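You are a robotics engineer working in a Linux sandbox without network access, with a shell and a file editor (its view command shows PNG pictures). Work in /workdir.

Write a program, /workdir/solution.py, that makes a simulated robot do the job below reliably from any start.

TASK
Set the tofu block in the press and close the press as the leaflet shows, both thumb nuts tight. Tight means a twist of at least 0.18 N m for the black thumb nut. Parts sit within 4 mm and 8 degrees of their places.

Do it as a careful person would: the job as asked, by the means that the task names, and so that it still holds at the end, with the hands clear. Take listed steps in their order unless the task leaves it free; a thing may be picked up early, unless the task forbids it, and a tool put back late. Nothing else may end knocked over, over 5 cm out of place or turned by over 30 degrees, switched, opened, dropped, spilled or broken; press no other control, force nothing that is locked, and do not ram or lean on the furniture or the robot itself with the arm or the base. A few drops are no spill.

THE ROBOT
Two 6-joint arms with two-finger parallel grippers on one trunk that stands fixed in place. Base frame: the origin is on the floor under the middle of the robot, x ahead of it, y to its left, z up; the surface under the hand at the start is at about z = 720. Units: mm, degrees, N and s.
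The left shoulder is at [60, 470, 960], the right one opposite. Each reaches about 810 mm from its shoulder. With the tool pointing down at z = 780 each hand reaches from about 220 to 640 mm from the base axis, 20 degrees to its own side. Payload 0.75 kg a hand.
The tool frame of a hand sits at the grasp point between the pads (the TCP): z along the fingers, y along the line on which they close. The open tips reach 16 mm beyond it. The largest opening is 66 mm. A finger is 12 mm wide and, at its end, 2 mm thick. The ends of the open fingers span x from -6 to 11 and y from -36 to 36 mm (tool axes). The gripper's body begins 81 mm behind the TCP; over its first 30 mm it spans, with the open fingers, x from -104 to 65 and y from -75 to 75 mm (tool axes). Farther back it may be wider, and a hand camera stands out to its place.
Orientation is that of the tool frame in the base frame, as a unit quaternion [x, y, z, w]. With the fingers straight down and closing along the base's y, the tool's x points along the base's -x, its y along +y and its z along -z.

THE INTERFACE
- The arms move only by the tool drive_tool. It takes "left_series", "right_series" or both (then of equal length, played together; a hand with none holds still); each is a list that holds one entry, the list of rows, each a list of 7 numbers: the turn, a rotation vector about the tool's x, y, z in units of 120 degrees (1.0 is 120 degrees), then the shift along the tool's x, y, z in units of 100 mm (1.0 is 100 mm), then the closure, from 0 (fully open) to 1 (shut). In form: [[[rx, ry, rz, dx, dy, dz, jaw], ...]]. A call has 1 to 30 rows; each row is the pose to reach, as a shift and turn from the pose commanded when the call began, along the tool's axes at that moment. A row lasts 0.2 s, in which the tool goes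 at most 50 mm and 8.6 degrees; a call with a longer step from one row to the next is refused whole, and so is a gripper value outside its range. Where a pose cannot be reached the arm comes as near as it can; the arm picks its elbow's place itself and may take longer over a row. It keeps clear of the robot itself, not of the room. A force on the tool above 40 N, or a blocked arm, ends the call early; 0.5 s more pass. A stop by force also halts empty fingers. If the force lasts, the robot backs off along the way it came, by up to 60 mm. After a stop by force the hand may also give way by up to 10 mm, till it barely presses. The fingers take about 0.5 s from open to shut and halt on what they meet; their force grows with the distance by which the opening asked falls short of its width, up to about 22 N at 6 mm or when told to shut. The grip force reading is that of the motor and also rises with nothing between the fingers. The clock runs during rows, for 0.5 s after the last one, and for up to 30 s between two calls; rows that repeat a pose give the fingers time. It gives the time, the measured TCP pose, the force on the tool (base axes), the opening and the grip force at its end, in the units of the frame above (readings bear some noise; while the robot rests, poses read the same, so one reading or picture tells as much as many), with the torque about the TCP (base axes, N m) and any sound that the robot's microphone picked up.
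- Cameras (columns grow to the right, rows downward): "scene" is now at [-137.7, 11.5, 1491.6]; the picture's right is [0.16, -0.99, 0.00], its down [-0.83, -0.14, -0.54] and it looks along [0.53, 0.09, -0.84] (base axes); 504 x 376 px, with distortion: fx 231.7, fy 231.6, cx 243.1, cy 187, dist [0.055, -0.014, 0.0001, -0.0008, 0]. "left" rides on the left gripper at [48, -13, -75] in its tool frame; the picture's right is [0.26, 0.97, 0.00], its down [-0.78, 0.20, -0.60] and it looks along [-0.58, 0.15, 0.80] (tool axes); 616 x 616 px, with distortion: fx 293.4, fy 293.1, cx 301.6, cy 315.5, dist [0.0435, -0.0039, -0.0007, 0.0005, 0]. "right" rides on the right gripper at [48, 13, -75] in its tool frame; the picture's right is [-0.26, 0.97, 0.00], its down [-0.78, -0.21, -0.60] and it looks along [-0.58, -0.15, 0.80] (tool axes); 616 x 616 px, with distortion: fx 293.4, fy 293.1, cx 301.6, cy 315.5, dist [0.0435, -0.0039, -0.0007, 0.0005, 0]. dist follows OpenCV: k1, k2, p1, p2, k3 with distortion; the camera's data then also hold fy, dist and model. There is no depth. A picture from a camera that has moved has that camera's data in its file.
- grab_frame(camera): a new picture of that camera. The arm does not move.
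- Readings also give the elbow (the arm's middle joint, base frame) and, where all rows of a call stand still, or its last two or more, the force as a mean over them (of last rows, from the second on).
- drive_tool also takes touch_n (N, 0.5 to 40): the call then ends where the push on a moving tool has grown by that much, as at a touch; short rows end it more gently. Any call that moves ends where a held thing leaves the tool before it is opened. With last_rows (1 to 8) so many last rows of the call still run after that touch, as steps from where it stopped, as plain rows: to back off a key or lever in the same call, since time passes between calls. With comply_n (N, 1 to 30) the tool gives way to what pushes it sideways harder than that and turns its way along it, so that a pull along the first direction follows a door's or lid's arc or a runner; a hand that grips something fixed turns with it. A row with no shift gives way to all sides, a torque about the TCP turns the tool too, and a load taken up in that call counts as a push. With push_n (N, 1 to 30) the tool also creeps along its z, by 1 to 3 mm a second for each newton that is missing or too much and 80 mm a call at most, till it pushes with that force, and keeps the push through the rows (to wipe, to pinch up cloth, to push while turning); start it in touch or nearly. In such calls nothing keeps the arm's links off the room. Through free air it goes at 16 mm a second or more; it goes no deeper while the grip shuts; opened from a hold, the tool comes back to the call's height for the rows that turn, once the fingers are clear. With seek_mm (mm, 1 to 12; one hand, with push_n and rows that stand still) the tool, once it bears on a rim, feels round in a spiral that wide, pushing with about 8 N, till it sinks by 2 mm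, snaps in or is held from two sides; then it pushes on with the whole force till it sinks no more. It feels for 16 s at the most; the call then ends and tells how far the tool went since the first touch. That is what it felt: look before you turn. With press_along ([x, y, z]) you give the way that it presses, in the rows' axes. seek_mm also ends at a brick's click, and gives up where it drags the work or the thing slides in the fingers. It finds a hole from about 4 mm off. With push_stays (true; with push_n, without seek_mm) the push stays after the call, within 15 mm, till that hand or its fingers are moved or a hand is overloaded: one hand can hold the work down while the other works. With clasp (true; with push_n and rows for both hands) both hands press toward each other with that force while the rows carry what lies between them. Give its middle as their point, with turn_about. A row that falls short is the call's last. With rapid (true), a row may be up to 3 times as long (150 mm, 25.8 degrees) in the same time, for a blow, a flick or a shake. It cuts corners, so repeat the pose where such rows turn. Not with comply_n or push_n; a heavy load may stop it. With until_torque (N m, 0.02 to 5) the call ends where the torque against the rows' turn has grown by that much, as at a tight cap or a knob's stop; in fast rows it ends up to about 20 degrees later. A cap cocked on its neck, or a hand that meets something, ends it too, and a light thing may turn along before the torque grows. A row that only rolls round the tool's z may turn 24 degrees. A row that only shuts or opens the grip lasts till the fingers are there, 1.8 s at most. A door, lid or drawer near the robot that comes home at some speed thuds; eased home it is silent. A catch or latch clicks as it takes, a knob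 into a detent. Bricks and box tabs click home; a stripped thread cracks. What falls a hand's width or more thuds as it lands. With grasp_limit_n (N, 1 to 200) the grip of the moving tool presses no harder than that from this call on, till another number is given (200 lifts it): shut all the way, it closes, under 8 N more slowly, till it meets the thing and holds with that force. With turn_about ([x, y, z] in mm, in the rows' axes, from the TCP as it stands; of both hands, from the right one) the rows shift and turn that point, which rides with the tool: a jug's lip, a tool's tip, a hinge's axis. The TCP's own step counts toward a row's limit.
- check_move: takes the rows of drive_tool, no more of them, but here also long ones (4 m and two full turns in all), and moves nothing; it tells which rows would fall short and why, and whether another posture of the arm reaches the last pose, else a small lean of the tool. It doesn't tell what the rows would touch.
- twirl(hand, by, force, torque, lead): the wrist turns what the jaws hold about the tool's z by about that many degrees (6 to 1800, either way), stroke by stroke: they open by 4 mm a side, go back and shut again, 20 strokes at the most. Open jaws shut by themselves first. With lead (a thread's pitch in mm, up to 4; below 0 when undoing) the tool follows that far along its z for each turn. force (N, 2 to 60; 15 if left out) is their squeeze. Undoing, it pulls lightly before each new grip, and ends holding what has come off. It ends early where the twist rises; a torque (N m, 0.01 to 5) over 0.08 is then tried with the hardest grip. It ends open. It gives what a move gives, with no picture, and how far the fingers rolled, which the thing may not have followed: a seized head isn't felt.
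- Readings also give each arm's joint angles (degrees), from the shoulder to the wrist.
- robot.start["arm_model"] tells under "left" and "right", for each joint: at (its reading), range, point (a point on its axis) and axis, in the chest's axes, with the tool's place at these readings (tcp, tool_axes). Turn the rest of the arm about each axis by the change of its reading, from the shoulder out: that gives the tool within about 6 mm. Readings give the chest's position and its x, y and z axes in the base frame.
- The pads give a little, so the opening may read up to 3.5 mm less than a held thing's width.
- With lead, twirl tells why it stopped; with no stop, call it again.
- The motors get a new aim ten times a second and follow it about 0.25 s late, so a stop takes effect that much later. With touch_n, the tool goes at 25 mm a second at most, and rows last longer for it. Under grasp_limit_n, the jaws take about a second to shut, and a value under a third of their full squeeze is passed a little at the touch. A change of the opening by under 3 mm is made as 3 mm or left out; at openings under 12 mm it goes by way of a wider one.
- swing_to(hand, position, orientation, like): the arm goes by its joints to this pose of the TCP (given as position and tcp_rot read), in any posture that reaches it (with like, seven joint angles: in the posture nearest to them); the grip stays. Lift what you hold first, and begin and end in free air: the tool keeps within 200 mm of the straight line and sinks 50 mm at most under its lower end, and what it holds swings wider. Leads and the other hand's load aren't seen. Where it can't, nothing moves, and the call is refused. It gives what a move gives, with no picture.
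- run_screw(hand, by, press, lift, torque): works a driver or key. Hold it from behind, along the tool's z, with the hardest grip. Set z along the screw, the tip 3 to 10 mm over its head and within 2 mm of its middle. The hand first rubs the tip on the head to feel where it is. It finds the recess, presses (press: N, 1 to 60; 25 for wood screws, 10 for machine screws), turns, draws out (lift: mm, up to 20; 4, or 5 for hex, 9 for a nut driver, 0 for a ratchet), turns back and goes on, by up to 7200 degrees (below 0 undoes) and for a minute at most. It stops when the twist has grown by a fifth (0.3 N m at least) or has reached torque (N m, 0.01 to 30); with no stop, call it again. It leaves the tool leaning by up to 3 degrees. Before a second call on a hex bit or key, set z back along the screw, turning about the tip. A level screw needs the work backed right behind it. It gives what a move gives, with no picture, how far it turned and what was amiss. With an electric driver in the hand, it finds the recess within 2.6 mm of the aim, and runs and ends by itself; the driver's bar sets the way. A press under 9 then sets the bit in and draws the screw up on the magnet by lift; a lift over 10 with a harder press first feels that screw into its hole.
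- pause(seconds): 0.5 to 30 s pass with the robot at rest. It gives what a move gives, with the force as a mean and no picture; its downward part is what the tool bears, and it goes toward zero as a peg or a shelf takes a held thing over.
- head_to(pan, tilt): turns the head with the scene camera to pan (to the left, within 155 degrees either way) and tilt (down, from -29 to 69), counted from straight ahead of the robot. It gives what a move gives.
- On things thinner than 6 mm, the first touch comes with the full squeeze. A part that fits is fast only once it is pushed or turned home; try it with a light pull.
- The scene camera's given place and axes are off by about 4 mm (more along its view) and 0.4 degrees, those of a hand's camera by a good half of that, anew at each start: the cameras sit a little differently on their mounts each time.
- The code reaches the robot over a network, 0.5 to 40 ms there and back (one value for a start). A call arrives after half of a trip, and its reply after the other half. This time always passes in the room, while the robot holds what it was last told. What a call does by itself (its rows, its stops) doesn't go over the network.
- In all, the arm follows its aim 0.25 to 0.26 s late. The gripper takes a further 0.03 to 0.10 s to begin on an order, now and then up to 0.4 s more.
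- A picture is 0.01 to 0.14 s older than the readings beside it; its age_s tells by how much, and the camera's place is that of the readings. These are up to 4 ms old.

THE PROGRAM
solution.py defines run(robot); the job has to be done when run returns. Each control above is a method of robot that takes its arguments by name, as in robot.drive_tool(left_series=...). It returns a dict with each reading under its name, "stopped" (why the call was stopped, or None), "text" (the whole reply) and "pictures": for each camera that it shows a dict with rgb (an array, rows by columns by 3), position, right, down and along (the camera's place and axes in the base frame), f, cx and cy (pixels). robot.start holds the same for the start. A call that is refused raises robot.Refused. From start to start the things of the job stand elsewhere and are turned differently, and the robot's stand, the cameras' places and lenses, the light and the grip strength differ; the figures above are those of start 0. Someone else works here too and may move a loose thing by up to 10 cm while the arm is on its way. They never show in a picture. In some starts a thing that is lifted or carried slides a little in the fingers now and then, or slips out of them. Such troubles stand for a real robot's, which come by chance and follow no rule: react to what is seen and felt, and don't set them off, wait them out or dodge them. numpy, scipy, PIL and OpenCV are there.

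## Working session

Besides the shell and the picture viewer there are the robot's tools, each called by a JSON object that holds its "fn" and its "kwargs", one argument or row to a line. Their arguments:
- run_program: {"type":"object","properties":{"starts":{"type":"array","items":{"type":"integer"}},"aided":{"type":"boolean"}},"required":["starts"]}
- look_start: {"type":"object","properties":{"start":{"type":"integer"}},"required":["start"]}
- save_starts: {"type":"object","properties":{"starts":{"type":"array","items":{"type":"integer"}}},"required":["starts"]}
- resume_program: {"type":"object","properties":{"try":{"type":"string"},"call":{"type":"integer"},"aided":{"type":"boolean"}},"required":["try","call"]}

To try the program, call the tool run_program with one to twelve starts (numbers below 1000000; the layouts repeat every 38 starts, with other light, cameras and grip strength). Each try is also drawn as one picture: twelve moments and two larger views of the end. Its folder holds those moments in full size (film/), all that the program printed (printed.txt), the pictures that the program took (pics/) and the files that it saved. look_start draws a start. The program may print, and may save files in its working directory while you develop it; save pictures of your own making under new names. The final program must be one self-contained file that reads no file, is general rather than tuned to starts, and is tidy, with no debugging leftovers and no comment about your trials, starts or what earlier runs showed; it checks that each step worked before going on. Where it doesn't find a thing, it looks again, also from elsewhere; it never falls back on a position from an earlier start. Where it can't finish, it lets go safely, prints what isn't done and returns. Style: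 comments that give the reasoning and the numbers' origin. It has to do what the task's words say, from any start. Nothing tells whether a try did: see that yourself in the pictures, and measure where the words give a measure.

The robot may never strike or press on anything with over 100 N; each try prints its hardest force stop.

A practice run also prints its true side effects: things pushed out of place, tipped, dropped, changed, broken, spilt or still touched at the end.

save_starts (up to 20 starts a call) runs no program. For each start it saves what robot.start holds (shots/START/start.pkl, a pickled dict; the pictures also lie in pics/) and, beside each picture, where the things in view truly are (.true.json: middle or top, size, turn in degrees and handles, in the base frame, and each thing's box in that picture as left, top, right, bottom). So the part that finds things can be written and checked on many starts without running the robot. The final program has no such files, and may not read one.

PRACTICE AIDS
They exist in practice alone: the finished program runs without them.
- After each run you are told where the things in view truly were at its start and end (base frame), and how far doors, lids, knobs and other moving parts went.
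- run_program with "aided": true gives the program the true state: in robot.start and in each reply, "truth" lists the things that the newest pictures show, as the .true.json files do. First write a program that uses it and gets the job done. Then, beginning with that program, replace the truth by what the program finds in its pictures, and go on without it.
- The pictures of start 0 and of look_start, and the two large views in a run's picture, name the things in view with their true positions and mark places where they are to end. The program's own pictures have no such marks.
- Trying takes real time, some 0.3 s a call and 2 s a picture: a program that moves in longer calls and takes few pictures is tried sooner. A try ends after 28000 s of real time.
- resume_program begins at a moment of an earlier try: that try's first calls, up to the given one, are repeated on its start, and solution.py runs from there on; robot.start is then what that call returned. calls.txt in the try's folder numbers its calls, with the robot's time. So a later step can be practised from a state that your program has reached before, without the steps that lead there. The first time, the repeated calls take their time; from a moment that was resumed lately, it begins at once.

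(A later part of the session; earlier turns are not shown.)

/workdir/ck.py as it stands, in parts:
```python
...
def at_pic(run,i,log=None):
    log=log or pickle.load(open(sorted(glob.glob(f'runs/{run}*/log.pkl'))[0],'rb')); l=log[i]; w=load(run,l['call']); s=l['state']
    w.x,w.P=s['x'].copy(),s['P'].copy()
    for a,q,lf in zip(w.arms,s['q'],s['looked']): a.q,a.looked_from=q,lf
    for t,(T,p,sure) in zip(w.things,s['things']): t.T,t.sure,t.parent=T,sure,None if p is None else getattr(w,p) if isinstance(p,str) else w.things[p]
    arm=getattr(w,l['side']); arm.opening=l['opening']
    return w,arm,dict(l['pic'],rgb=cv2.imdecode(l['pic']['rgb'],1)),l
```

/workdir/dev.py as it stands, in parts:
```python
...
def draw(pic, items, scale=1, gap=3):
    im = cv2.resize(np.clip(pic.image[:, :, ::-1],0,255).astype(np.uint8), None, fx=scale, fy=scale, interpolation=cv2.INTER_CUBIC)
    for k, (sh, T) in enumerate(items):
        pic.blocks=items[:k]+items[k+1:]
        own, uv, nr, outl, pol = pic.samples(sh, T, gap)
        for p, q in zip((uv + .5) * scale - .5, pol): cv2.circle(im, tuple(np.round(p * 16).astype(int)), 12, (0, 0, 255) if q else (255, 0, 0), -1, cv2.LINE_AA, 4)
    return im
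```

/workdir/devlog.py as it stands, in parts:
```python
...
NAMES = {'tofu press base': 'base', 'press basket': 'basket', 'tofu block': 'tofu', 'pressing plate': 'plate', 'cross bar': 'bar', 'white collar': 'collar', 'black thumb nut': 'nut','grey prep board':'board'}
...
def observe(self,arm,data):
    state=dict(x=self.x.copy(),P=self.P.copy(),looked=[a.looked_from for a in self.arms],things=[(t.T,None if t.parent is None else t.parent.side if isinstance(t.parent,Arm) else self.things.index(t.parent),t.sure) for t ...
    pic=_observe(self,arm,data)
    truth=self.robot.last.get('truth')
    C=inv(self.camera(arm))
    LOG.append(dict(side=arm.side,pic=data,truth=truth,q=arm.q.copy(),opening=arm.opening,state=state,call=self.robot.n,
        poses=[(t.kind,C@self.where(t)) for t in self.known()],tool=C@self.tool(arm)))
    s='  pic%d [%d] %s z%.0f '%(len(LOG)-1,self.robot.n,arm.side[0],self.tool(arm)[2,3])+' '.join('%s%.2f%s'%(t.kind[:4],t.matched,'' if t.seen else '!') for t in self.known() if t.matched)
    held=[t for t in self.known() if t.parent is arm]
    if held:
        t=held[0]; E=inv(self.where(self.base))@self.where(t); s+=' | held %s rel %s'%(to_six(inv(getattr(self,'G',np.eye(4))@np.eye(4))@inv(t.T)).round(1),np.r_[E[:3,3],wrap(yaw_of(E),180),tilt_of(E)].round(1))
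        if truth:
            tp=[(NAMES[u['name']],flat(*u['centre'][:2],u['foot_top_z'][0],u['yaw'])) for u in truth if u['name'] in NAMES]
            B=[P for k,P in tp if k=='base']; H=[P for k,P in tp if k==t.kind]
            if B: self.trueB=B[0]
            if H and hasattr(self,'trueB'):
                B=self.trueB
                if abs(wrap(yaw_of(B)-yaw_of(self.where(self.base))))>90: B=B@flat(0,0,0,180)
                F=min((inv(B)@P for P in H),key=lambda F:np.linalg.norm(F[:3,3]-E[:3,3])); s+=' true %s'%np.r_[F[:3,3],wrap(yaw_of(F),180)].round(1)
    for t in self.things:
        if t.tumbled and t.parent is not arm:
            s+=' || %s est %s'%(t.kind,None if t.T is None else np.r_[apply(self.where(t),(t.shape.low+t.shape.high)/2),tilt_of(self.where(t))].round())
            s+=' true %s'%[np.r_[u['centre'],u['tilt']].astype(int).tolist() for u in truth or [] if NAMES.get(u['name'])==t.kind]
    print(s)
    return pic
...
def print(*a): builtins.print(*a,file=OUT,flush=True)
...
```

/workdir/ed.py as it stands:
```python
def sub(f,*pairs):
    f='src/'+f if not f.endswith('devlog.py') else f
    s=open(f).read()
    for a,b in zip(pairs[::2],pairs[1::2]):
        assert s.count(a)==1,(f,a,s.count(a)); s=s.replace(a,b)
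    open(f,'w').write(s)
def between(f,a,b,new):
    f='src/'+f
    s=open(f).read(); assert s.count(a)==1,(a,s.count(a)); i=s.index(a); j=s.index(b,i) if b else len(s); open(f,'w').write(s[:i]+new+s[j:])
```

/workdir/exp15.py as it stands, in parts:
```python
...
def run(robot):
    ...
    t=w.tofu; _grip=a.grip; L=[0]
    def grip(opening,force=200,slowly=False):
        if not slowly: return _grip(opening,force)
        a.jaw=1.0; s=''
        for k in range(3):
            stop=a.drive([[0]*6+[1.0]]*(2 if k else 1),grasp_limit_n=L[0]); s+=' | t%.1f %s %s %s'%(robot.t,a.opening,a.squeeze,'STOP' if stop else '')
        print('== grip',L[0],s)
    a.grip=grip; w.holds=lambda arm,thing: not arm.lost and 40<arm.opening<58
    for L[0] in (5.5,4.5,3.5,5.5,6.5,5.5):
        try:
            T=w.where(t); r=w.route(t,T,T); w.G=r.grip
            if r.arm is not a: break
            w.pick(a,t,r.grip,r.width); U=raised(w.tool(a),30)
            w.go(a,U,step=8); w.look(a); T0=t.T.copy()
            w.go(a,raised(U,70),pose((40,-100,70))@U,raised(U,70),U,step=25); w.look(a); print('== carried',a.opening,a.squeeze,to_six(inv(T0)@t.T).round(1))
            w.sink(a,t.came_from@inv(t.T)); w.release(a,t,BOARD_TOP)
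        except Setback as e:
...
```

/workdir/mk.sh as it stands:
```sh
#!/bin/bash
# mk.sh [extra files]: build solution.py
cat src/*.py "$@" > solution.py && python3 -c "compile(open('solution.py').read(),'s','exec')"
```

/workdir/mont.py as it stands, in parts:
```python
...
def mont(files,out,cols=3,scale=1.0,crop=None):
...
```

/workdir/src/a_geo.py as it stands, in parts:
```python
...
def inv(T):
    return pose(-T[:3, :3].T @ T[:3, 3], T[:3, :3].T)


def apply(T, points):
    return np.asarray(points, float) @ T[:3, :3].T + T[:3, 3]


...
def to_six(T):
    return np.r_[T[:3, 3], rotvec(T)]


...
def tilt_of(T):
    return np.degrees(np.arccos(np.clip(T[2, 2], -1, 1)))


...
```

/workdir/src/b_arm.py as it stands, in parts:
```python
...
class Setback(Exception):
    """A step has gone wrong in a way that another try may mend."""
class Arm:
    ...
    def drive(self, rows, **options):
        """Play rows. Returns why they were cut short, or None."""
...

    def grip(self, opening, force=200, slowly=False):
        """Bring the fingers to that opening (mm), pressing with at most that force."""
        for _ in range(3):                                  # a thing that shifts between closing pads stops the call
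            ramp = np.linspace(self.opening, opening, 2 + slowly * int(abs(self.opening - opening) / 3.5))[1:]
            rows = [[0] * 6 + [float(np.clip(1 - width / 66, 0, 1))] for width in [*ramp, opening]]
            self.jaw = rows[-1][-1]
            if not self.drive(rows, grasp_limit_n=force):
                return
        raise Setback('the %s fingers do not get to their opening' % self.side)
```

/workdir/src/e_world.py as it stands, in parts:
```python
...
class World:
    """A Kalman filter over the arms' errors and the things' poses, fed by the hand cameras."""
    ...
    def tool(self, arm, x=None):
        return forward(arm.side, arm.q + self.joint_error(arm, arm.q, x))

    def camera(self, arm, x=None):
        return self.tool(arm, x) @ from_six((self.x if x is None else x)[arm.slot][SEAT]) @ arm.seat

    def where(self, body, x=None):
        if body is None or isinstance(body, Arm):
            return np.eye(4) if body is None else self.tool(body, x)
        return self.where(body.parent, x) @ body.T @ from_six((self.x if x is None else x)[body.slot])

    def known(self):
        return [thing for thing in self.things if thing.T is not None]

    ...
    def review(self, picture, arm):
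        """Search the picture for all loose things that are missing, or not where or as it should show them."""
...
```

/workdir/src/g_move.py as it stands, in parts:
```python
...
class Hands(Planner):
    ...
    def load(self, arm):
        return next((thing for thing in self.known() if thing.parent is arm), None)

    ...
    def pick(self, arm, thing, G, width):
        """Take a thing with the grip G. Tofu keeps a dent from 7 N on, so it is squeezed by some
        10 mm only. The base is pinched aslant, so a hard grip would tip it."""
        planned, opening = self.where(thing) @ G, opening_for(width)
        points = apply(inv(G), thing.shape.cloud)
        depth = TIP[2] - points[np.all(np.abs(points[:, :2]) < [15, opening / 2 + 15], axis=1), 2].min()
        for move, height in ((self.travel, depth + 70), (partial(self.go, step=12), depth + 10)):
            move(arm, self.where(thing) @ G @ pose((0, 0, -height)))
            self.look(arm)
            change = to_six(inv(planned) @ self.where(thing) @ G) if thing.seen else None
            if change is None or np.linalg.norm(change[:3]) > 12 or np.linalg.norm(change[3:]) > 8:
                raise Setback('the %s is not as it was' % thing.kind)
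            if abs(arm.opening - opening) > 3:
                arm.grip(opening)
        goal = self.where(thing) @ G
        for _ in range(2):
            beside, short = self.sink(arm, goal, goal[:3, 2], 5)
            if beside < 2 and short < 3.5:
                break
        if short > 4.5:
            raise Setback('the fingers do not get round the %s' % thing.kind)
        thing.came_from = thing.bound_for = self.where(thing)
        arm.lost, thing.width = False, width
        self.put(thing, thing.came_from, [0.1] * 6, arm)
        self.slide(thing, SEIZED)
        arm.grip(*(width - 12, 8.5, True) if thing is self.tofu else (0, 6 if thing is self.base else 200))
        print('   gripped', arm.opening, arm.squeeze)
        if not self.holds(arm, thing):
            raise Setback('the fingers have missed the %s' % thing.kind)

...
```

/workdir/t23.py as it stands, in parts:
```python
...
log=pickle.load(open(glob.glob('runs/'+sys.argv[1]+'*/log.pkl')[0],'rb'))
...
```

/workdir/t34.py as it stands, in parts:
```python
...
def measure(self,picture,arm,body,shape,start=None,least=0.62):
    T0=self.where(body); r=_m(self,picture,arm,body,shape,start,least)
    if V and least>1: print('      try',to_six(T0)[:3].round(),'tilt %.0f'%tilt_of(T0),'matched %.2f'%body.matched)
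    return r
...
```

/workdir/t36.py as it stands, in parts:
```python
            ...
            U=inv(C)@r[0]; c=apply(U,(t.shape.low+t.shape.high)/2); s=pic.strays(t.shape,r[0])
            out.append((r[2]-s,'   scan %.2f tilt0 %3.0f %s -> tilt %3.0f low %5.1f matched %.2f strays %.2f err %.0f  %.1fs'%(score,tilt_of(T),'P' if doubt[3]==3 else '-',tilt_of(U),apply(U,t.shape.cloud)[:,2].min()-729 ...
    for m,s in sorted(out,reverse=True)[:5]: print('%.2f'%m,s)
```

```bash
cd /workdir; grep -h "^==\|STOPPED\|Error" runs/033_start*/out.txt | cut -c1-140
```

```text
== grip 5.5  | t40.0 52.8 2.7  | t41.4 47.5 4.6  | t42.3 47.5 4.5 
== carried 47.2 4.8 [ 0.1  0.1  0.   0.2 -0.1 -0. ]
== width 56.0 0.74
== grip 4.5  | t73.5 52.5 1.9  | t74.4 49.2 3.1  | t75.3 49.2 2.4 
== carried 49.2 2.9 [-1.9  0.5 -4.6 -0.6  3.5  0.1]
== width 56.0 0.74
== grip 3.5  | t108.7 54.8 2.7  | t110.5 53.5 2.3  | t111.4 53.1 1.5 
   [59] drive_tool STOPPED: stopped in row 1 (left hand): the held thing left the tool; the commanded pose is now the measured one
== SETBACK the left arm was stopped in row 1 (left hand): the held thing left the tool; the commanded pose is now the measured one
== width 56.5 0.74
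== grip 5.5  | t139.7 50.5 3.2  | t140.6 47.5 4.1  | t141.5 47.5 4.5 
   [81] drive_tool STOPPED: stopped in row 17 (left hand): the held thing left the tool; the commanded pose is now the measured one
== SETBACK the left arm was stopped in row 17 (left hand): the held thing left the tool; the commanded pose is now the measured one
== width 56.5 0.75
== grip 6.5  | t173.7 51.2 7.6  | t175.1 47.5 4.6  | t176.0 47.5 4.5 
   [103] drive_tool STOPPED: stopped in row 16 (left hand): the held thing left the tool; the commanded pose is now the measured one
== SETBACK the left arm was stopped in row 16 (left hand): the held thing left the tool; the commanded pose is now the measured one
== width 56.5 0.74
== grip 5.5  | t209.4 50.2 3.9  | t210.3 47.2 4.5  | t211.2 47.2 4.7 
== carried 47.2 4.6 [ 0.1  0.2  0.   0.3 -0.1  0. ]
== width 56.0 0.74
== grip 5.5  | t40.0 52.1 3.1  | t40.9 49.0 3.5  | t42.4 47.6 4.7 
== carried 47.3 4.3 [ 0.1  0.1  0.   0.3 -0.1  0. ]
== width 56.0 0.75
== grip 4.5  | t67.2 53.2 2.4  | t68.6 49.3 2.8  | t69.6 49.6 2.9 
== carried 48.7 2.9 [-1.7  2.1 -3.   3.   2.9  0.2]
== width 56.0 0.76
== grip 3.5  | t98.1 50.4 2.4  | t99.0 50.4 2.7  | t100.0 50.4 2.3 
== carried 49.8 2.4 [-0.   0.  -0.1  0.1  0.  -0. ]
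== width 56.0 0.74
== grip 5.5  | t127.8 52.1 3.0  | t128.8 48.7 3.5  | t130.3 47.6 4.5 
== carried 47.3 4.0 [ 0.1  0.2 -0.1  0.2 -0.2  0. ]
== width 56.0 0.75
== grip 6.5  | t155.2 51.8 5.2  | t156.2 47.9 4.1  | t157.6 46.8 4.8 
== carried 46.8 4.9 [ 0.   0.1  0.   0.3 -0.1  0. ]
== width 56.0 0.76
== grip 5.5  | t183.0 51.0 3.9  | t184.2 48.2 5.3  | t185.1 47.6 3.8 
== carried 47.6 4.3 [ 0.   0.1  0.   0.3 -0.1  0. ]
== width 56.0 0.76
== grip 5.5  | t34.0 52.8 3.9  | t35.0 49.3 3.2  | t35.9 48.0 3.8 
== carried 47.7 4.2 [-0.1 -0.2 -0.2 -0.4  0.1 -0. ]
== width 56.0 0.76
== grip 4.5  | t58.6 52.4 2.2  | t59.5 50.4 3.4  | t60.5 49.3 3.1 
== carried 48.6 2.8 [ 0. -0. -0. -0. -0. -0.]
== width 56.0 0.76
== grip 3.5  | t85.2 51.9 3.0  | t86.1 51.7 1.9  | t87.1 51.7 2.1 
== carried 50.4 1.9 [ 0.1  0.1 -2.2 -0.2  0.  -0. ]
== width 56.0 0.75
== grip 5.5  | t113.6 52.4 3.3  | t114.6 49.5 3.7  | t115.5 48.2 4.0 
== carried 48.0 3.3 [-0.  -0.  -0.1 -0.1  0.1  0. ]
== width 56.0 0.76
== grip 6.5  | t140.0 51.7 3.2  | t141.0 49.1 4.3  | t142.6 47.1 5.0 
== carried 46.9 4.3 [-0.  -0.2 -0.1 -0.3  0.1  0. ]
== width 56.0 0.76
== grip 5.5  | t165.4 52.8 5.7  | t166.4 49.1 3.4  | t167.8 47.7 4.0 
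== carried 47.5 4.5 [-0.1 -0.2 -0.3 -0.4  0.2  0. ]
== width 56.0 0.75
== grip 5.5  | t33.5 50.0 5.5  | t35.0 46.8 4.3  | t35.9 46.8 5.4 
== carried 46.8 5.3 [-0.  -0.1 -0.2 -0.3  0.1  0. ]
== width 56.0 0.76
== grip 4.5  | t58.2 51.1 4.6  | t59.7 47.2 4.9  | t60.6 46.8 5.3 
== carried 46.8 5.1 [-0.1 -0.  -0.  -0.1  0.1  0. ]
== width 56.0 0.76
== grip 3.5  | t83.0 50.8 3.1  | t83.9 50.4 2.4  | t84.9 50.4 2.5 
== carried 50.0 2.1 [-0.2 -0.2 -5.5 -0.6  0.3  0.1]
== width 55.5 0.76
== grip 5.5  | t108.3 50.8 3.6  | t109.8 47.9 4.7  | t110.7 47.5 3.9 
== carried 47.5 3.9 [-0.  -0.1 -0.3 -0.2  0.1  0. ]
== width 56.0 0.76
== grip 6.5  | t133.2 49.3 4.8  | t134.6 46.8 4.6  | t135.6 46.8 5.0 
== carried 46.8 4.6 [-0.  -0.  -0.  -0.1  0.  -0. ]
== width 56.0 0.76
== grip 5.5  | t158.1 49.7 6.9  | t159.0 48.6 3.6  | t160.0 48.6 4.2 
== carried 48.2 3.2 [-0.1  0.1 -2.7  0.1  0.1  0. ]
== width 56.0 0.77
== SETBACK the tofu is not as it was
== width 56.0 0.69
== grip 4.5  | t44.8 49.8 4.3  | t45.7 49.4 3.6  | t46.6 49.4 3.2 
== carried 48.4 3.9 [-0. -0.  0. -0.  0. -0.]
== width 56.0 0.74
== grip 3.5  | t70.9 51.0 4.5  | t71.9 50.1 2.6  | t72.8 50.2 3.1 
== carried 50.1 2.8 [-0.2  0.1 -9.3 -0.8  0.4  0. ]
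== width 56.0 0.74
== grip 5.5  | t97.6 51.7 4.8  | t99.0 47.8 3.7  | t100.0 47.8 4.2 
== carried 47.8 4.3 [-0.1  0.5 -4.8  0.4  0.1 -0. ]
== width 56.0 0.74
== grip 6.5  | t122.8 50.8 3.5  | t124.2 46.5 4.9  | t125.2 46.5 5.4 
== carried 46.5 5.2 [-0.1 -0.2 -0.  -0.4  0.2 -0. ]
== width 56.0 0.73
== grip 5.5  | t149.5 51.4 8.6  | t151.0 47.1 5.1  | t151.9 46.9 4.8 
== carried 46.8 4.8 [-0.  -0.1 -0.  -0.1  0.1 -0. ]
== width 56.0 0.73
== grip 5.5  | t37.0 52.4 1.8  | t38.4 49.3 3.6  | t39.4 49.0 3.2 
   [22] drive_tool STOPPED: stopped in row 7 (left hand): the held thing left the tool; the commanded pose is now the measured one
== SETBACK the left arm was stopped in row 7 (left hand): the held thing left the tool; the commanded pose is now the measured one
== width 56.5 0.76
== grip 4.5  | t74.4 51.0 3.9  | t75.3 50.4 2.7  | t76.7 47.0 6.0 
== carried 46.8 4.4 [ 0.1  0.3 -4.6  1.2 -0.1  0. ]
== width 56.0 0.74
== grip 3.5  | t105.8 49.3 5.9  | t106.7 48.7 3.6  | t107.6 48.7 3.8 
== carried 48.4 3.1 [ 0.   1.2 -0.9  4.   0.  -0.1]
== width 56.0 0.75
== grip 5.5  | t138.1 49.8 7.2  | t139.0 48.7 3.6  | t139.9 48.7 3.2 
== carried 46.5 5.0 [ 0.   0.2 -0.3  0.6 -0.  -0. ]
== width 56.0 0.73
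== grip 6.5  | t168.9 51.5 3.1  | t170.4 47.3 4.8  | t171.3 47.3 4.4 
   [97] drive_tool STOPPED: stopped in row 17 (left hand): the held thing left the tool; the commanded pose is now the measured one
== SETBACK the left arm was stopped in row 17 (left hand): the held thing left the tool; the commanded pose is now the measured one
== width 56.5 0.73
== grip 5.5  | t201.7 49.8 6.5  | t202.6 48.4 3.9  | t203.5 48.4 3.6 
== carried 48.2 3.8 [ 0.1  0.1 -0.4  0.2 -0.1  0. ]
== width 56.0 0.74
```

```bash
cd /workdir && python3 - <<'E'
s=open('exp15.py').read()
s=s.replace("""        for k in range(3):
            stop=a.drive([[0]*6+[1.0]]*(2 if k else 1),grasp_limit_n=L[0]);""","""        for k,lim in enumerate(L[0]):
            stop=a.drive([[0]*6+[1.0]]*3,grasp_limit_n=lim);""").replace("(5.5,4.5,3.5,5.5,6.5,5.5)","((7,7),(5.5,7,7),(5.5,7.8,7.8),(7,7),(5.5,7.4,7.4),(7.8,7.8))")
open('exp15.py','w').write(s)
E
./mk.sh exp15.py devlog.py
```

```text
(no output)
```

{"fn": "run_program", "kwargs": {
  "starts": [12,23,4,22,24,25],
  "aided": false
}}

```text
start 12: the program ran to its end; ended at 244 s after 121 calls; force stops 0; side effects: none; picture: runs/034_start12/film.png
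truly, at the start (base frame, mm): press basket middle [447.0, 302.0, 752.0], turned 169.0 degrees; tofu block middle [312.0, 273.0, 747.0], turned -54.0 degrees; pressing plate middle [336.0, 91.0, 743.0], turned 59.0 degrees; cross bar middle [437.0, -205.0, 745.0], turned -90.0 degrees; white collar middle [282.0, -19.0, 734.0], turned -65.0 degrees; white collar middle [386.0, -282.0, 734.0], turned -129.0 degrees; black thumb nut middle [256.0, -270.0, 740.0], turned -98.0 degrees; black thumb nut middle [303.0, -109.0, 740.0], turned -167.0 degrees; grey prep board middle [407.0, 20.0, 729.0], turned -90.0 degrees; tofu press base middle [487.0, 20.0, 782.0], turned -90.0 degrees; tofu press leaflet middle [738.0, -5.0, 853.0], turned -90.0 degrees
truly, at the end (base frame, mm): press basket middle [447.0, 302.0, 752.0], turned 169.0 degrees; tofu block middle [319.0, 274.0, 747.0], turned -54.0 degrees; pressing plate middle [336.0, 91.0, 743.0], turned 59.0 degrees; cross bar middle [437.0, -205.0, 745.0], turned -90.0 degrees; white collar middle [282.0, -19.0, 734.0], turned -65.0 degrees; white collar middle [386.0, -282.0, 734.0], turned -129.0 degrees; black thumb nut middle [256.0, -270.0, 740.0], turned -98.0 degrees; black thumb nut middle [303.0, -109.0, 740.0], turned -167.0 degrees; black sign middle [268.0, -565.0, 762.0], turned -90.0 degrees; red pusher middle [342.0, 590.0, 763.0], turned -90.0 degrees; sign foot middle [267.0, -565.0, 731.0], turned -90.0 degrees; toothpick cup middle [267.0, -670.0, 755.0], turned 90.0 degrees; green napkin middle [471.0, -605.0, 738.0], its own corners [[543.0, -727.0, 721.0], [516.0, -637.0, 721.0], [410.0, -557.0, 722.0], [541.0, -621.0, 721.0]], 21% lying open; black wiper cage middle [362.0, 700.0, 750.0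], turned -90.0 degrees; cone strainer middle [497.0, 690.0, 756.0], turned -90.0 degrees
calls 121 pics 32 sim 244 real 482 cpu 98 {'swing_to': 14, 'head_to': 1, 'grab_frame': 75, 'drive_tool': 287}

start 23: the program ran to its end; ended at 184 s after 117 calls; force stops 0; side effects: none; picture: runs/034_start23/film.png
truly, at the start (base frame, mm): press basket middle [494.0, 199.0, 752.0], turned -101.0 degrees; tofu block middle [364.0, 244.0, 747.0], turned 30.0 degrees; pressing plate middle [359.0, 68.0, 743.0], turned -17.0 degrees; cross bar middle [437.0, -205.0, 745.0], turned -90.0 degrees; white collar middle [268.0, 108.0, 734.0], turned -24.0 degrees; white collar middle [394.0, -48.0, 734.0], turned -117.0 degrees; black thumb nut middle [378.0, -126.0, 740.0], turned -120.0 degrees; black thumb nut middle [256.0, -2.0, 740.0], turned -48.0 degrees; grey prep board middle [407.0, 20.0, 729.0], turned -90.0 degrees; tofu press base middle [487.0, 20.0, 782.0], turned -90.0 degrees
truly, at the end (base frame, mm): press basket middle [494.0, 199.0, 752.0], turned -101.0 degrees; tofu block middle [358.0, 245.0, 747.0], turned 29.0 degrees; pressing plate middle [359.0, 68.0, 743.0], turned -17.0 degrees; cross bar middle [437.0, -205.0, 745.0], turned -90.0 degrees; white collar middle [268.0, 108.0, 734.0], turned -24.0 degrees; white collar middle [394.0, -48.0, 734.0], turned -117.0 degrees; black thumb nut middle [378.0, -126.0, 740.0], turned -120.0 degrees; black thumb nut middle [256.0, -2.0, 740.0], turned -48.0 degrees; black sign middle [268.0, -565.0, 762.0], turned -90.0 degrees; red pusher middle [342.0, 590.0, 763.0], turned -90.0 degrees; sign foot middle [267.0, -565.0, 731.0], turned -90.0 degrees; toothpick cup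 middle [267.0, -670.0, 755.0], turned 90.0 degrees; green napkin middle [471.0, -605.0, 738.0], its own corners [[543.0, -727.0, 721.0], [516.0, -637.0, 721.0], [410.0, -557.0, 722.0], [541.0, -621.0, 721.0]], 21% lying open; black wiper cage middle [362.0, 700.0, 750.0], turned -90.0 degrees; cone strainer middle [497.0, 690.0, 756.0], turned -90.0 degrees
calls 117 pics 33 sim 184 real 380 cpu 40 {'swing_to': 4, 'head_to': 1, 'grab_frame': 77, 'drive_tool': 249}

start 4: the program ran to its end; ended at 219 s after 121 calls; force stops 0; side effects: none; picture: runs/034_start4/film.png
truly, at the start (base frame, mm): press basket middle [525.0, 265.0, 752.0], turned -14.0 degrees; tofu block middle [322.0, 280.0, 747.0], turned -90.0 degrees; pressing plate middle [298.0, 176.0, 743.0], turned 0.0 degrees; cross bar middle [437.0, -155.0, 745.0], turned -90.0 degrees; white collar middle [274.0, -69.0, 734.0], turned 21.0 degrees; white collar middle [382.0, 77.0, 734.0], turned 64.0 degrees; black thumb nut middle [380.0, -77.0, 740.0], turned 143.0 degrees; black thumb nut middle [537.0, -73.0, 740.0], turned -35.0 degrees; grey prep board middle [407.0, 70.0, 729.0], turned -90.0 degrees; tofu press base middle [487.0, 70.0, 782.0], turned -90.0 degrees; tofu press leaflet middle [722.0, -6.0, 853.0], turned -84.0 degrees
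truly, at the end (base frame, mm): press basket middle [525.0, 265.0, 752.0], turned -14.0 degrees; tofu block middle [326.0, 274.0, 747.0], turned -90.0 degrees; pressing plate middle [298.0, 176.0, 743.0], turned 0.0 degrees; cross bar middle [437.0, -155.0, 745.0], turned -90.0 degrees; white collar middle [274.0, -69.0, 734.0], turned 21.0 degrees; white collar middle [382.0, 77.0, 734.0], turned 64.0 degrees; black thumb nut middle [380.0, -77.0, 740.0], turned 143.0 degrees; black thumb nut middle [537.0, -73.0, 740.0], turned -35.0 degrees; black sign middle [268.0, -515.0, 762.0], turned -90.0 degrees; sign foot middle [267.0, -515.0, 731.0], turned -90.0 degrees; toothpick cup middle [267.0, -620.0, 755.0], turned 90.0 degrees; red pusher middle [342.0, 640.0, 763.0], turned -90.0 degrees; green napkin middle [471.0, -555.0, 738.0], its own corners [[544.0, -677.0, 721.0], [516.0, -587.0, 721.0], [410.0, -507.0, 722.0], [541.0, -571.0, 721.0]], 21% lying open; black wiper cage middle [362.0, 750.0, 750.0], turned -90.0 degrees; cone strainer middle [497.0, 740.0, 756.0], turned -90.0 degrees
calls 121 pics 33 sim 219 real 434 cpu 68 {'swing_to': 3, 'head_to': 1, 'grab_frame': 77, 'drive_tool': 275}

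start 22: the program ran to its end; ended at 181 s after 118 calls; force stops 0; side effects: none; picture: runs/034_start22/film.png
truly, at the start (base frame, mm): press basket middle [515.0, 230.0, 752.0], turned -94.0 degrees; tofu block middle [408.0, 234.0, 747.0], turned -176.0 degrees; pressing plate middle [428.0, 62.0, 743.0], turned -98.0 degrees; cross bar middle [487.0, -205.0, 745.0], turned -90.0 degrees; white collar middle [574.0, -228.0, 734.0], turned 0.0 degrees; white collar middle [368.0, 166.0, 734.0], turned -40.0 degrees; black thumb nut middle [309.0, 102.0, 740.0], turned -69.0 degrees; black thumb nut middle [306.0, -90.0, 740.0], turned 96.0 degrees; grey prep board middle [457.0, 20.0, 729.0], turned -90.0 degrees; tofu press base middle [537.0, 20.0, 782.0], turned -90.0 degrees
truly, at the end (base frame, mm): press basket middle [515.0, 230.0, 752.0], turned -94.0 degrees; tofu block middle [409.0, 235.0, 747.0], turned -176.0 degrees; pressing plate middle [428.0, 62.0, 743.0], turned -98.0 degrees; cross bar middle [487.0, -205.0, 745.0], turned -90.0 degrees; white collar middle [574.0, -228.0, 734.0], turned 0.0 degrees; white collar middle [368.0, 166.0, 734.0], turned -40.0 degrees; black thumb nut middle [309.0, 102.0, 740.0], turned -69.0 degrees; black thumb nut middle [306.0, -90.0, 740.0], turned 96.0 degrees; black sign middle [318.0, -565.0, 762.0], turned -90.0 degrees; red pusher middle [392.0, 590.0, 763.0], turned -90.0 degrees; sign foot middle [317.0, -565.0, 731.0], turned -90.0 degrees; toothpick cup middle [317.0, -670.0, 755.0], turned 90.0 degrees; black wiper cage middle [412.0, 700.0, 750.0], turned -90.0 degrees; green napkin middle [521.0, -605.0, 738.0], its own corners [[593.0, -727.0, 721.0],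 [566.0, -637.0, 721.0], [460.0, -557.0, 722.0], [591.0, -621.0, 721.0]], 21% lying open; cone strainer middle [547.0, 690.0, 756.0], turned -90.0 degrees
calls 118 pics 33 sim 181 real 372 cpu 37 {'swing_to': 4, 'head_to': 1, 'grab_frame': 69, 'drive_tool': 254}

start 24: the program ran to its end; ended at 195 s after 121 calls; force stops 0; side effects: none; picture: runs/034_start24/film.png
truly, at the start (base frame, mm): press basket middle [543.0, 291.0, 752.0], turned 9.0 degrees; tofu block middle [371.0, 202.0, 747.0], turned -139.0 degrees; pressing plate middle [369.0, 52.0, 743.0], turned -111.0 degrees; cross bar middle [487.0, -205.0, 745.0], turned -90.0 degrees; white collar middle [327.0, -221.0, 734.0], turned -80.0 degrees; white collar middle [318.0, -359.0, 725.0], turned -27.0 degrees; black thumb nut middle [550.0, -220.0, 740.0], turned -146.0 degrees; black thumb nut middle [318.0, -51.0, 740.0], turned -3.0 degrees; grey prep board middle [457.0, 20.0, 729.0], turned -90.0 degrees; tofu press base middle [537.0, 20.0, 782.0], turned -90.0 degrees; tofu press leaflet middle [779.0, 101.0, 853.0], turned -92.0 degrees
truly, at the end (base frame, mm): press basket middle [543.0, 291.0, 752.0], turned 9.0 degrees; tofu block middle [366.0, 207.0, 747.0], turned -139.0 degrees; pressing plate middle [369.0, 52.0, 743.0], turned -111.0 degrees; cross bar middle [487.0, -205.0, 745.0], turned -90.0 degrees; white collar middle [327.0, -221.0, 734.0], turned -80.0 degrees; white collar middle [318.0, -359.0, 725.0], turned -27.0 degrees; black thumb nut middle [550.0, -220.0, 740.0], turned -146.0 degrees; black thumb nut middle [318.0, -51.0, 740.0], turned -3.0 degrees; black sign middle [318.0, -565.0, 762.0], turned -90.0 degrees; sign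 foot middle [317.0, -565.0, 731.0], turned -90.0 degrees; red pusher middle [392.0, 590.0, 763.0], turned -90.0 degrees; toothpick cup middle [317.0, -670.0, 755.0], turned 90.0 degrees; black wiper cage middle [412.0, 700.0, 750.0], turned -90.0 degrees; green napkin middle [521.0, -605.0, 738.0], its own corners [[593.0, -727.0, 721.0], [566.0, -637.0, 721.0], [460.0, -557.0, 722.0], [591.0, -621.0, 721.0]], 21% lying open; cone strainer middle [547.0, 690.0, 756.0], turned -90.0 degrees
calls 121 pics 32 sim 195 real 374 cpu 44 {'swing_to': 7, 'head_to': 1, 'grab_frame': 71, 'drive_tool': 245}

start 25: the program ran to its end; ended at 225 s after 126 calls; force stops 0; side effects: none; picture: runs/034_start25/film.png
truly, at the start (base frame, mm): press basket middle [479.0, 245.0, 752.0], turned 30.0 degrees; tofu block middle [282.0, 270.0, 747.0], turned 145.0 degrees; pressing plate middle [322.0, 139.0, 743.0], turned 170.0 degrees; cross bar middle [437.0, -205.0, 745.0], turned -90.0 degrees; white collar middle [407.0, 156.0, 734.0], turned -122.0 degrees; white collar middle [255.0, -186.0, 734.0], turned 22.0 degrees; black thumb nut middle [263.0, -83.0, 740.0], turned -20.0 degrees; black thumb nut middle [397.0, -40.0, 740.0], turned 90.0 degrees; red pusher middle [342.0, 590.0, 763.0], turned -90.0 degrees; grey prep board middle [407.0, 20.0, 729.0], turned -90.0 degrees; tofu press base middle [487.0, 20.0, 782.0], turned -90.0 degrees; cone strainer middle [497.0, 690.0, 756.0], turned -90.0 degrees; black wiper cage middle [362.0, 700.0, 750.0], turned -90.0 degrees; tofu press leaflet middle [712.0, 104.0, 853.0], turned -84.0 degrees
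truly, at the end (base frame, mm): press basket middle [479.0, 245.0, 752.0], turned 30.0 degrees; tofu block middle [298.0, 282.0, 747.0], turned 140.0 degrees; pressing plate middle [322.0, 139.0, 743.0], turned 170.0 degrees; cross bar middle [437.0, -205.0, 745.0], turned -90.0 degrees; white collar middle [407.0, 156.0, 734.0], turned -122.0 degrees; white collar middle [255.0, -186.0, 734.0], turned 22.0 degrees; black thumb nut middle [263.0, -83.0, 740.0], turned -20.0 degrees; black thumb nut middle [397.0, -40.0, 740.0], turned 90.0 degrees; black sign middle [268.0, -565.0, 762.0], turned -90.0 degrees; red pusher middle [342.0, 590.0, 763.0], turned -90.0 degrees; sign foot middle [267.0, -565.0, 731.0], turned -90.0 degrees; toothpick cup middle [267.0, -670.0, 755.0], turned 90.0 degrees; green napkin middle [471.0, -605.0, 738.0], its own corners [[543.0, -727.0, 721.0], [516.0, -637.0, 721.0], [410.0, -557.0, 722.0], [541.0, -621.0, 721.0]], 21% lying open; black wiper cage middle [362.0, 700.0, 750.0], turned -90.0 degrees; cone strainer middle [497.0, 690.0, 756.0], turned -90.0 degrees
calls 126 pics 32 sim 224 real 436 cpu 76 {'swing_to': 13, 'head_to': 1, 'grab_frame': 77, 'drive_tool': 263}
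```

```bash
cd /workdir; for s in 12 23 4 22 24 25; do echo "# $s"; grep -h "^==\|STOPPED\|Error" runs/034_start$s/out.txt | grep -v "SETBACK the left arm" | cut -c1-90 | sed 's/| t[0-9.]*/|/g' | tr '\n' ' ' | sed 's/== grip/\n/g; s/==//g'; echo; done
```

```text
# 12

 (7, 7)  | 47.9 5.6  | 46.9 4.4     [22] drive_tool STOPPED: stopped in row 7 (left hand): the held thing left the tool; th  width 57.0 0.76 
 (5.5, 7, 7)  | 47.9 4.6  | 47.5 3.7  | 45.9 6.2   carried 45.9 4.7 [ 0.1  0.2  0.   0.3 -0.1  0. ]  width 56.0 0.75 
 (5.5, 7.8, 7.8)  | 50.2 6.5  | 46.9 4.6  | 46.9 5.0   carried 45.5 5.9 [ 0.   0.1  0.   0.2 -0.  -0. ]  width 56.0 0.75 
 (7, 7)  | 47.5 5.8  | 46.9 4.2   carried 46.9 3.7 [ 0.   0.2  0.   0.3 -0.   0. ]  width 56.0 0.75 
 (5.5, 7.4, 7.4)  | 48.2 7.7  | 46.9 4.7  | 46.5 5.1   carried 46.2 4.9 [-1.3  0.4 -1.1  0.7  2.4 -0. ]  width 56.0 0.75 
 (7.8, 7.8)  | 48.5 4.9  | 46.9 5.1   carried 45.5 6.1 [ 0.   0.2  0.1  0.3 -0.1  0. ]  width 56.0 0.74 
# 23

 (7, 7)  | 48.2 4.3  | 46.0 5.9   carried 45.9 5.8 [-0.  -0.1 -0.  -0.3  0.1  0. ]  width 56.0 0.75 
 (5.5, 7, 7)  | 50.6 3.9  | 47.6 5.1  | 47.3 4.4   carried 46.7 4.6 [-0.  -0.  -0.2 -0.1  0.1  0. ]  width 56.0 0.75 
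 (5.5, 7.8, 7.8)  | 49.1 9.3  | 46.8 5.4  | 46.4 5.1   carried 46.4 5.4 [ 0.  -0.1 -0.1 -0.3  0.   0. ]  width 56.0 0.75 
 (7, 7)  | 48.8 5.4  | 46.3 5.4   carried 46.3 5.3 [-0.  -0.1 -0.2 -0.3  0.1  0. ]  width 56.0 0.76 
 (5.5, 7.4, 7.4)  | 48.1 3.7  | 46.7 5.4  | 46.5 5.2   carried 46.5 5.0 [-0.  -0.1 -0.1 -0.3  0.1  0. ]  width 56.0 0.75 
 (7.8, 7.8)  | 47.8 4.5  | 46.4 5.2   carried 46.4 5.7 [-0.  -0.1 -0.  -0.2  0.1  0. ]  width 56.0 0.76 
# 4

 (7, 7)  | 49.8 4.6  | 47.6 5.2   carried 46.8 5.3 [ 0.   0.   0.   0.1 -0.  -0. ]  width 56.0 0.74 
 (5.5, 7, 7)  | 51.0 2.8  | 47.9 4.5  | 47.3 5.3   carried 47.0 4.4 [ 0.   0.1 -0.2  0.2 -0.  -0. ]  width 56.0 0.74 
 (5.5, 7.8, 7.8)  | 48.2 5.1  | 46.5 5.4  | 46.5 5.2   carried 46.5 5.0 [ 0.1  0.2  0.   0.4 -0.1  0. ]  width 56.0 0.74 
 (7, 7)  | 50.1 6.8  | 46.8 4.8   carried 46.8 4.4 [ 0.   0.2  0.1  0.3 -0.   0. ]  width 56.0 0.73 
 (5.5, 7.4, 7.4)  | 49.3 3.6  | 47.6 4.9  | 47.6 4.3   carried 46.2 5.2 [ 0.1  0.2 -0.1  0.3 -0.2 -0. ]  width 56.0 0.73 
 (7.8, 7.8)  | 49.0 6.8  | 46.8 5.3   carried 46.8 4.8 [ 0.1  0.2  0.   0.4 -0.1 -0. ]  width 56.0 0.73 
# 22

 (7, 7)  | 49.7 5.9  | 47.2 5.0   carried 47.2 4.5 [-0.  -0.1 -0.3 -0.1  0.1  0. ]  width 56.0 0.77 
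 (5.5, 7, 7)  | 50.4 2.3  | 47.2 5.2  | 47.2 5.1   carried 47.2 4.8 [-0.  -0.1 -0.1 -0.1  0.   0. ]  width 56.0 0.76 
 (5.5, 7.8, 7.8)  | 47.9 4.4  | 46.4 4.7  | 46.4 4.7   carried 46.4 5.3 [-0.2 -0.1 -0.1 -0.2  0.3 -0. ]  width 56.0 0.76 
 (7, 7)  | 49.3 4.6  | 46.8 5.5   carried 46.8 4.8 [-0.  -0.1 -0.3 -0.2  0.1 -0. ]  width 56.0 0.76 
 (5.5, 7.4, 7.4)  | 47.5 5.2  | 47.2 5.3  | 46.8 6.8   carried 46.4 5.2 [-0.  -0.1 -0.  -0.2  0.1  0. ]  width 56.0 0.76 
 (7.8, 7.8)  | 48.2 5.5  | 46.4 5.6   carried 46.4 5.5 [-0.1 -0.1 -0.1 -0.1  0.2 -0. ]  width 56.0 0.76 
# 24

 (7, 7)  | 48.3 5.8  | 47.7 4.5   carried 46.1 5.6 [ 1.  -0.9 -2.2 -4.6 -1.6 -0.4]  width 56.5 0.67 
 (5.5, 7, 7)  | 49.3 3.9  | 47.4 4.5  | 47.0 4.1   carried 46.7 5.2 [-0.1 -0.2 -0.6 -0.7  0.2 -0. ]  width 56.5 0.64 
 (5.5, 7.8, 7.8)  | 49.0 5.2  | 46.1 6.1  | 46.1 6.1   carried 46.1 6.1 [-0.  -0.2 -0.1 -0.4  0.1  0. ]  width 56.0 0.68 
 (7, 7)  | 49.3 6.2  | 46.4 5.7     [74] drive_tool STOPPED: stopped in row 17 (left hand): the held thing left the tool; t  width 56.5 0.68 
 (5.5, 7.4, 7.4)  | 49.9 3.2  | 46.7 5.0  | 46.7 5.0   carried 46.7 5.4 [-0.1 -0.3 -0.2 -0.5  0.3 -0. ]  width 56.5 0.65 
 (7.8, 7.8)  | 47.4 7.2  | 47.0 5.2   carried 46.7 4.4 [ 0.   0.  -0.3 -0.1  0.   0. ]  width 56.5 0.69 
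# 25

 (7, 7)  | 49.8 3.4  | 47.5 4.3   carried 46.5 5.3 [ 0.   0.1  0.   0.2 -0.1  0. ]  width 56.0 0.69 
 (5.5, 7, 7)  | 50.8 4.0  | 48.2 4.4  | 47.2 5.0   carried 45.2 0.1 [  0.3  -0.8 -16.4  -3.8  -0.7   0. ]    [41] drive_tool STOPPED: stopped in row 1 (left hand): the held thing left the tool; th  width 56.5 0.68 
 (5.5, 7.8, 7.8)  | 49.8 3.9  | 46.5 6.2  | 45.5 6.3   carried 45.5 6.3 [ 0.1  0.1  0.   0.3 -0.1  0. ]  width 56.0 0.69 
 (7, 7)  | 50.2 4.4  | 47.9 4.0   carried 46.5 5.1 [ 0.1  0.1  0.   0.2 -0.1  0. ]  width 56.0 0.69 
 (5.5, 7.4, 7.4)  | 49.8 3.2  | 46.5 6.1  | 46.2 5.8   carried 45.5 5.8 [ 0.1  0.1  0.   0.3 -0.2  0. ]  width 56.0 0.7 
 (7.8, 7.8)  | 47.2 6.3  | 45.9 6.5     [115] drive_tool STOPPED: stopped in row 6 (left hand): the held thing left the tool; t  width 56.5 0.69 
```

```bash
cd /workdir && export OMP_NUM_THREADS=1 OPENBLAS_NUM_THREADS=1 && cat > e1.py <<'E'
from ed import *
between('b_arm.py','    def grip(',None,'''    def grip(self, opening, force=200, rows=2):
        """Bring the fingers to that opening (mm), pressing with at most that force."""
        self.jaw = float(np.clip(1 - opening / 66, 0, 1))
        limit = {'grasp_limit_n': force} if opening < self.opening - 1 else {}      # lifted too soon, it would crush the load
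        for _ in range(3):                                  # a thing that shifts between closing pads stops the call
            if not self.drive([[0] * 6 + [self.jaw]] * rows, **limit):
                return
        raise Setback('the %s fingers do not get to their opening' % self.side)
''')
sub('g_move.py','''        arm.grip(*(width - 12, 8.5, True) if thing is self.tofu else (0, 6 if thing is self.base else 200))
''','''        arm.grip(0, *{'tofu': (7.7, 8), 'base': (6,)}.get(thing.kind, ()))
''','''        """Take a thing with the grip G. Tofu keeps a dent from 7 N on, so it is squeezed by some
        10 mm only. The base is pinched aslant, so a hard grip would tip it."""''','''        """Take a thing with the grip G. Tofu slides below 4 N and keeps a dent from 7 N on; under a
        limit of 7.7 the fingers shut slowly and come to press with about 5.5 N, once it has had time
        to give. The base is pinched aslant, so a hard grip would tip it."""''')
sub('/workdir/devlog.py',"q=[a.q for a in self.arms],","tumbled=[t.tumbled for t in self.things],q=[a.q for a in self.arms],")
E
python3 e1.py; cat > t39.py <<'E'
"""t39.py RUN idx tumbled-indices [v]: replay observe+review"""
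from ck import *
run=sys.argv[1]; log=pickle.load(open(sorted(glob.glob(f'runs/{run}*/log.pkl'))[0],'rb')); ims=[]; V=len(sys.argv)>4
_m,_b,_f,_c=World.measure,World.blobs,World.find,World.candidates; IN=[0]
def measure(self,picture,arm,body,shape,start=None,least=0.62):
    T0=self.where(body); r=_m(self,picture,arm,body,shape,start,least)
    if V and IN[0]: print('      try',to_six(T0)[:3].round(),'tilt %.0f'%tilt_of(T0),'matched %.2f'%body.matched,r)
    return r
def blobs(self,*a):
    r=_b(self,*a)
    if V: print('     blobs',[(round(float(s),2),p[:2].round().tolist()) for s,p in r])
    return r
def find(self,pic,arm,t):
    IN[0]=1; t0=time.process_time(); r=_f(self,pic,arm,t); IN[0]=0
    print('   find',self.things.index(t),t.kind,'T' if t.tumbled else '',r,'%.0fs'%(time.process_time()-t0),r and ('%.2f'%t.matched,apply(self.where(t),(t.shape.low+t.shape.high)/2).round(),round(tilt_of(self.where(t))))); return r
World.measure,World.blobs,World.find=measure,blobs,find
for i in eval(sys.argv[2]):
    w,arm,data,l=at_pic(run,i,log)
    for k,t in enumerate(w.things): t.tumbled=l['state']['tumbled'][k] if 'tumbled' in l['state'] else k in eval(sys.argv[3])
    print(i,[(w.things.index(t),None if t.T is None else w.where(t)[:3,3].round().tolist(),t.sure) for t in w.things[6:]],[np.r_[u['centre'],u['tilt']].astype(int).tolist() for u in l['truth'] or [] if NAMES.get(u['name']) in('collar','nut')])
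    pic=w.observe(arm,data); print('   seen',' '.join('%s%.2f%s'%(t.kind[:4],t.matched,'' if t.seen else '!') for t in w.known() if t.matched)); w.review(pic,arm); C=inv(w.camera(arm))
    im=cv2.rotate(draw(pic,[(o.shape,C@w.where(o)) for o in w.known() if o is not w.board]+[(pic.fingers,C@w.tool(arm))],1,5),cv2.ROTATE_180)
    cv2.putText(im,str(i),(5,25),0,0.9,(0,255,255),2); ims.append(im)
mont(ims[:6],'v/a.png',3,1)
E
python3 t39.py 032_start20 "[68,69,70,81]" "[8]" v | cut -c1-220
```

```text
68 [(6, [259.0, -38.0, 729.0], True), (7, [495.0, -230.0, 729.0], True), (8, None, False), (9, [414.0, -17.0, 817.0], False)] [[293, 48, 734, 0], [395, -57, 734, 0], [496, -234, 740, 0], [261, -41, 740, 0]]
   seen base0.78 boar0.97 bar0.88 plat0.62 bask0.96 nut0.77 coll0.29!
      try [414. -17. 817.] tilt 0 matched 0.24 False
     blobs [(0.49, [392.0, -52.0]), (0.12, [420.0, -80.0]), (0.04, [318.0, -30.0]), (0.03, [235.0, -62.0])]
      try [394. -53. 729.] tilt 0 matched 0.96 True
   find 9 collar  True 0s ('0.96', array([393., -52., 734.]), 0)
69 [(6, [259.0, -38.0, 729.0], True), (7, [495.0, -230.0, 729.0], True), (8, [393.0, -52.0, 729.0], True), (9, [414.0, -17.0, 817.0], False)] [[293, 48, 734, 0], [395, -57, 734, 0], [496, -234, 740, 0], [261, -41, 740, 0
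   seen base0.74 boar0.89 bar0.96 plat0.77 bask0.87 coll0.98 coll0.38!
      try [414. -17. 817.] tilt 0 matched 0.48 False
     blobs [(0.45, [288.0, 52.0]), (0.1, [328.0, 42.0]), (0.05, [412.0, -85.0]), (0.04, [590.0, 18.0])]
      try [289.  53. 729.] tilt 0 matched 0.72 False
   find 9 collar  False 0s False
70 [(6, [259.0, -38.0, 729.0], True), (7, [495.0, -229.0, 729.0], True), (8, [393.0, -53.0, 729.0], True), (9, [414.0, -17.0, 817.0], False)] [[293, 48, 734, 0], [395, -57, 734, 0], [496, -234, 740, 0], [261, -41, 740, 0
   seen base0.89 boar0.93 bar0.98 plat0.70 bask0.96 nut0.66 coll0.98 coll0.27!
      try [414. -17. 817.] tilt 0 matched 0.34 False
     blobs [(0.26, [288.0, 55.0]), (0.15, [415.0, -80.0]), (0.11, [328.0, 45.0]), (0.06, [315.0, -35.0])]
      try [289.  53. 729.] tilt 0 matched 0.73 True
   find 9 collar  True 0s ('0.73', array([291.,  51., 734.]), 0)
81 [(6, [259.0, -38.0, 729.0], True), (7, [496.0, -229.0, 729.0], True), (8, [347.0, 74.0, 729.0], False), (9, [420.0, -99.0, 730.0], True)] [[293, 48, 734, 0], [317, 57, 734, 0], [496, -234, 740, 0], [261, -41, 740, 0]]
   seen base1.00 boar0.92 bar0.72 plat0.63 bask0.97 nut0.97 coll0.14! coll0.40!
     blobs [(0.37, [312.0, 60.0]), (0.13, [288.0, 50.0]), (0.07, [360.0, 130.0]), (0.07, [445.0, -72.0])]
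      try [347.  74. 729.] tilt 0 matched 0.28 False
      try [315.  60. 729.] tilt 0 matched 0.85 False
      try [311.  60. 725.] tilt 19 matched 0.98 False
      try [313.  61. 722.] tilt 119 matched 0.91 False
      try [289.  51. 729.] tilt 0 matched 0.85 False
      try [283.  51. 721.] tilt 22 matched 0.96 False
      try [278.  51. 718.] tilt 67 matched 0.88 False
      try [374. 134. 766.] tilt 106 matched 0.30 False
      try [371. 144. 729.] tilt 0 matched 0.00 False
      try [364. 151. 716.] tilt 18 matched 0.00 False
      try [311.  60. 725.] tilt 19 matched 0.98 True
   find 8 collar T True 2s ('0.98', array([312.,  60., 731.]), 18)
      try [420. -99. 730.] tilt 102 matched 0.44 False
     blobs [(0.47, [288.0, 50.0]), (0.06, [445.0, -72.0]), (0.06, [425.0, -108.0]), (0.03, [402.0, -90.0])]
      try [289.  51. 729.] tilt 0 matched 0.91 True
   find 9 collar  True 0s ('0.91', array([291.,  51., 734.]), 0)
```

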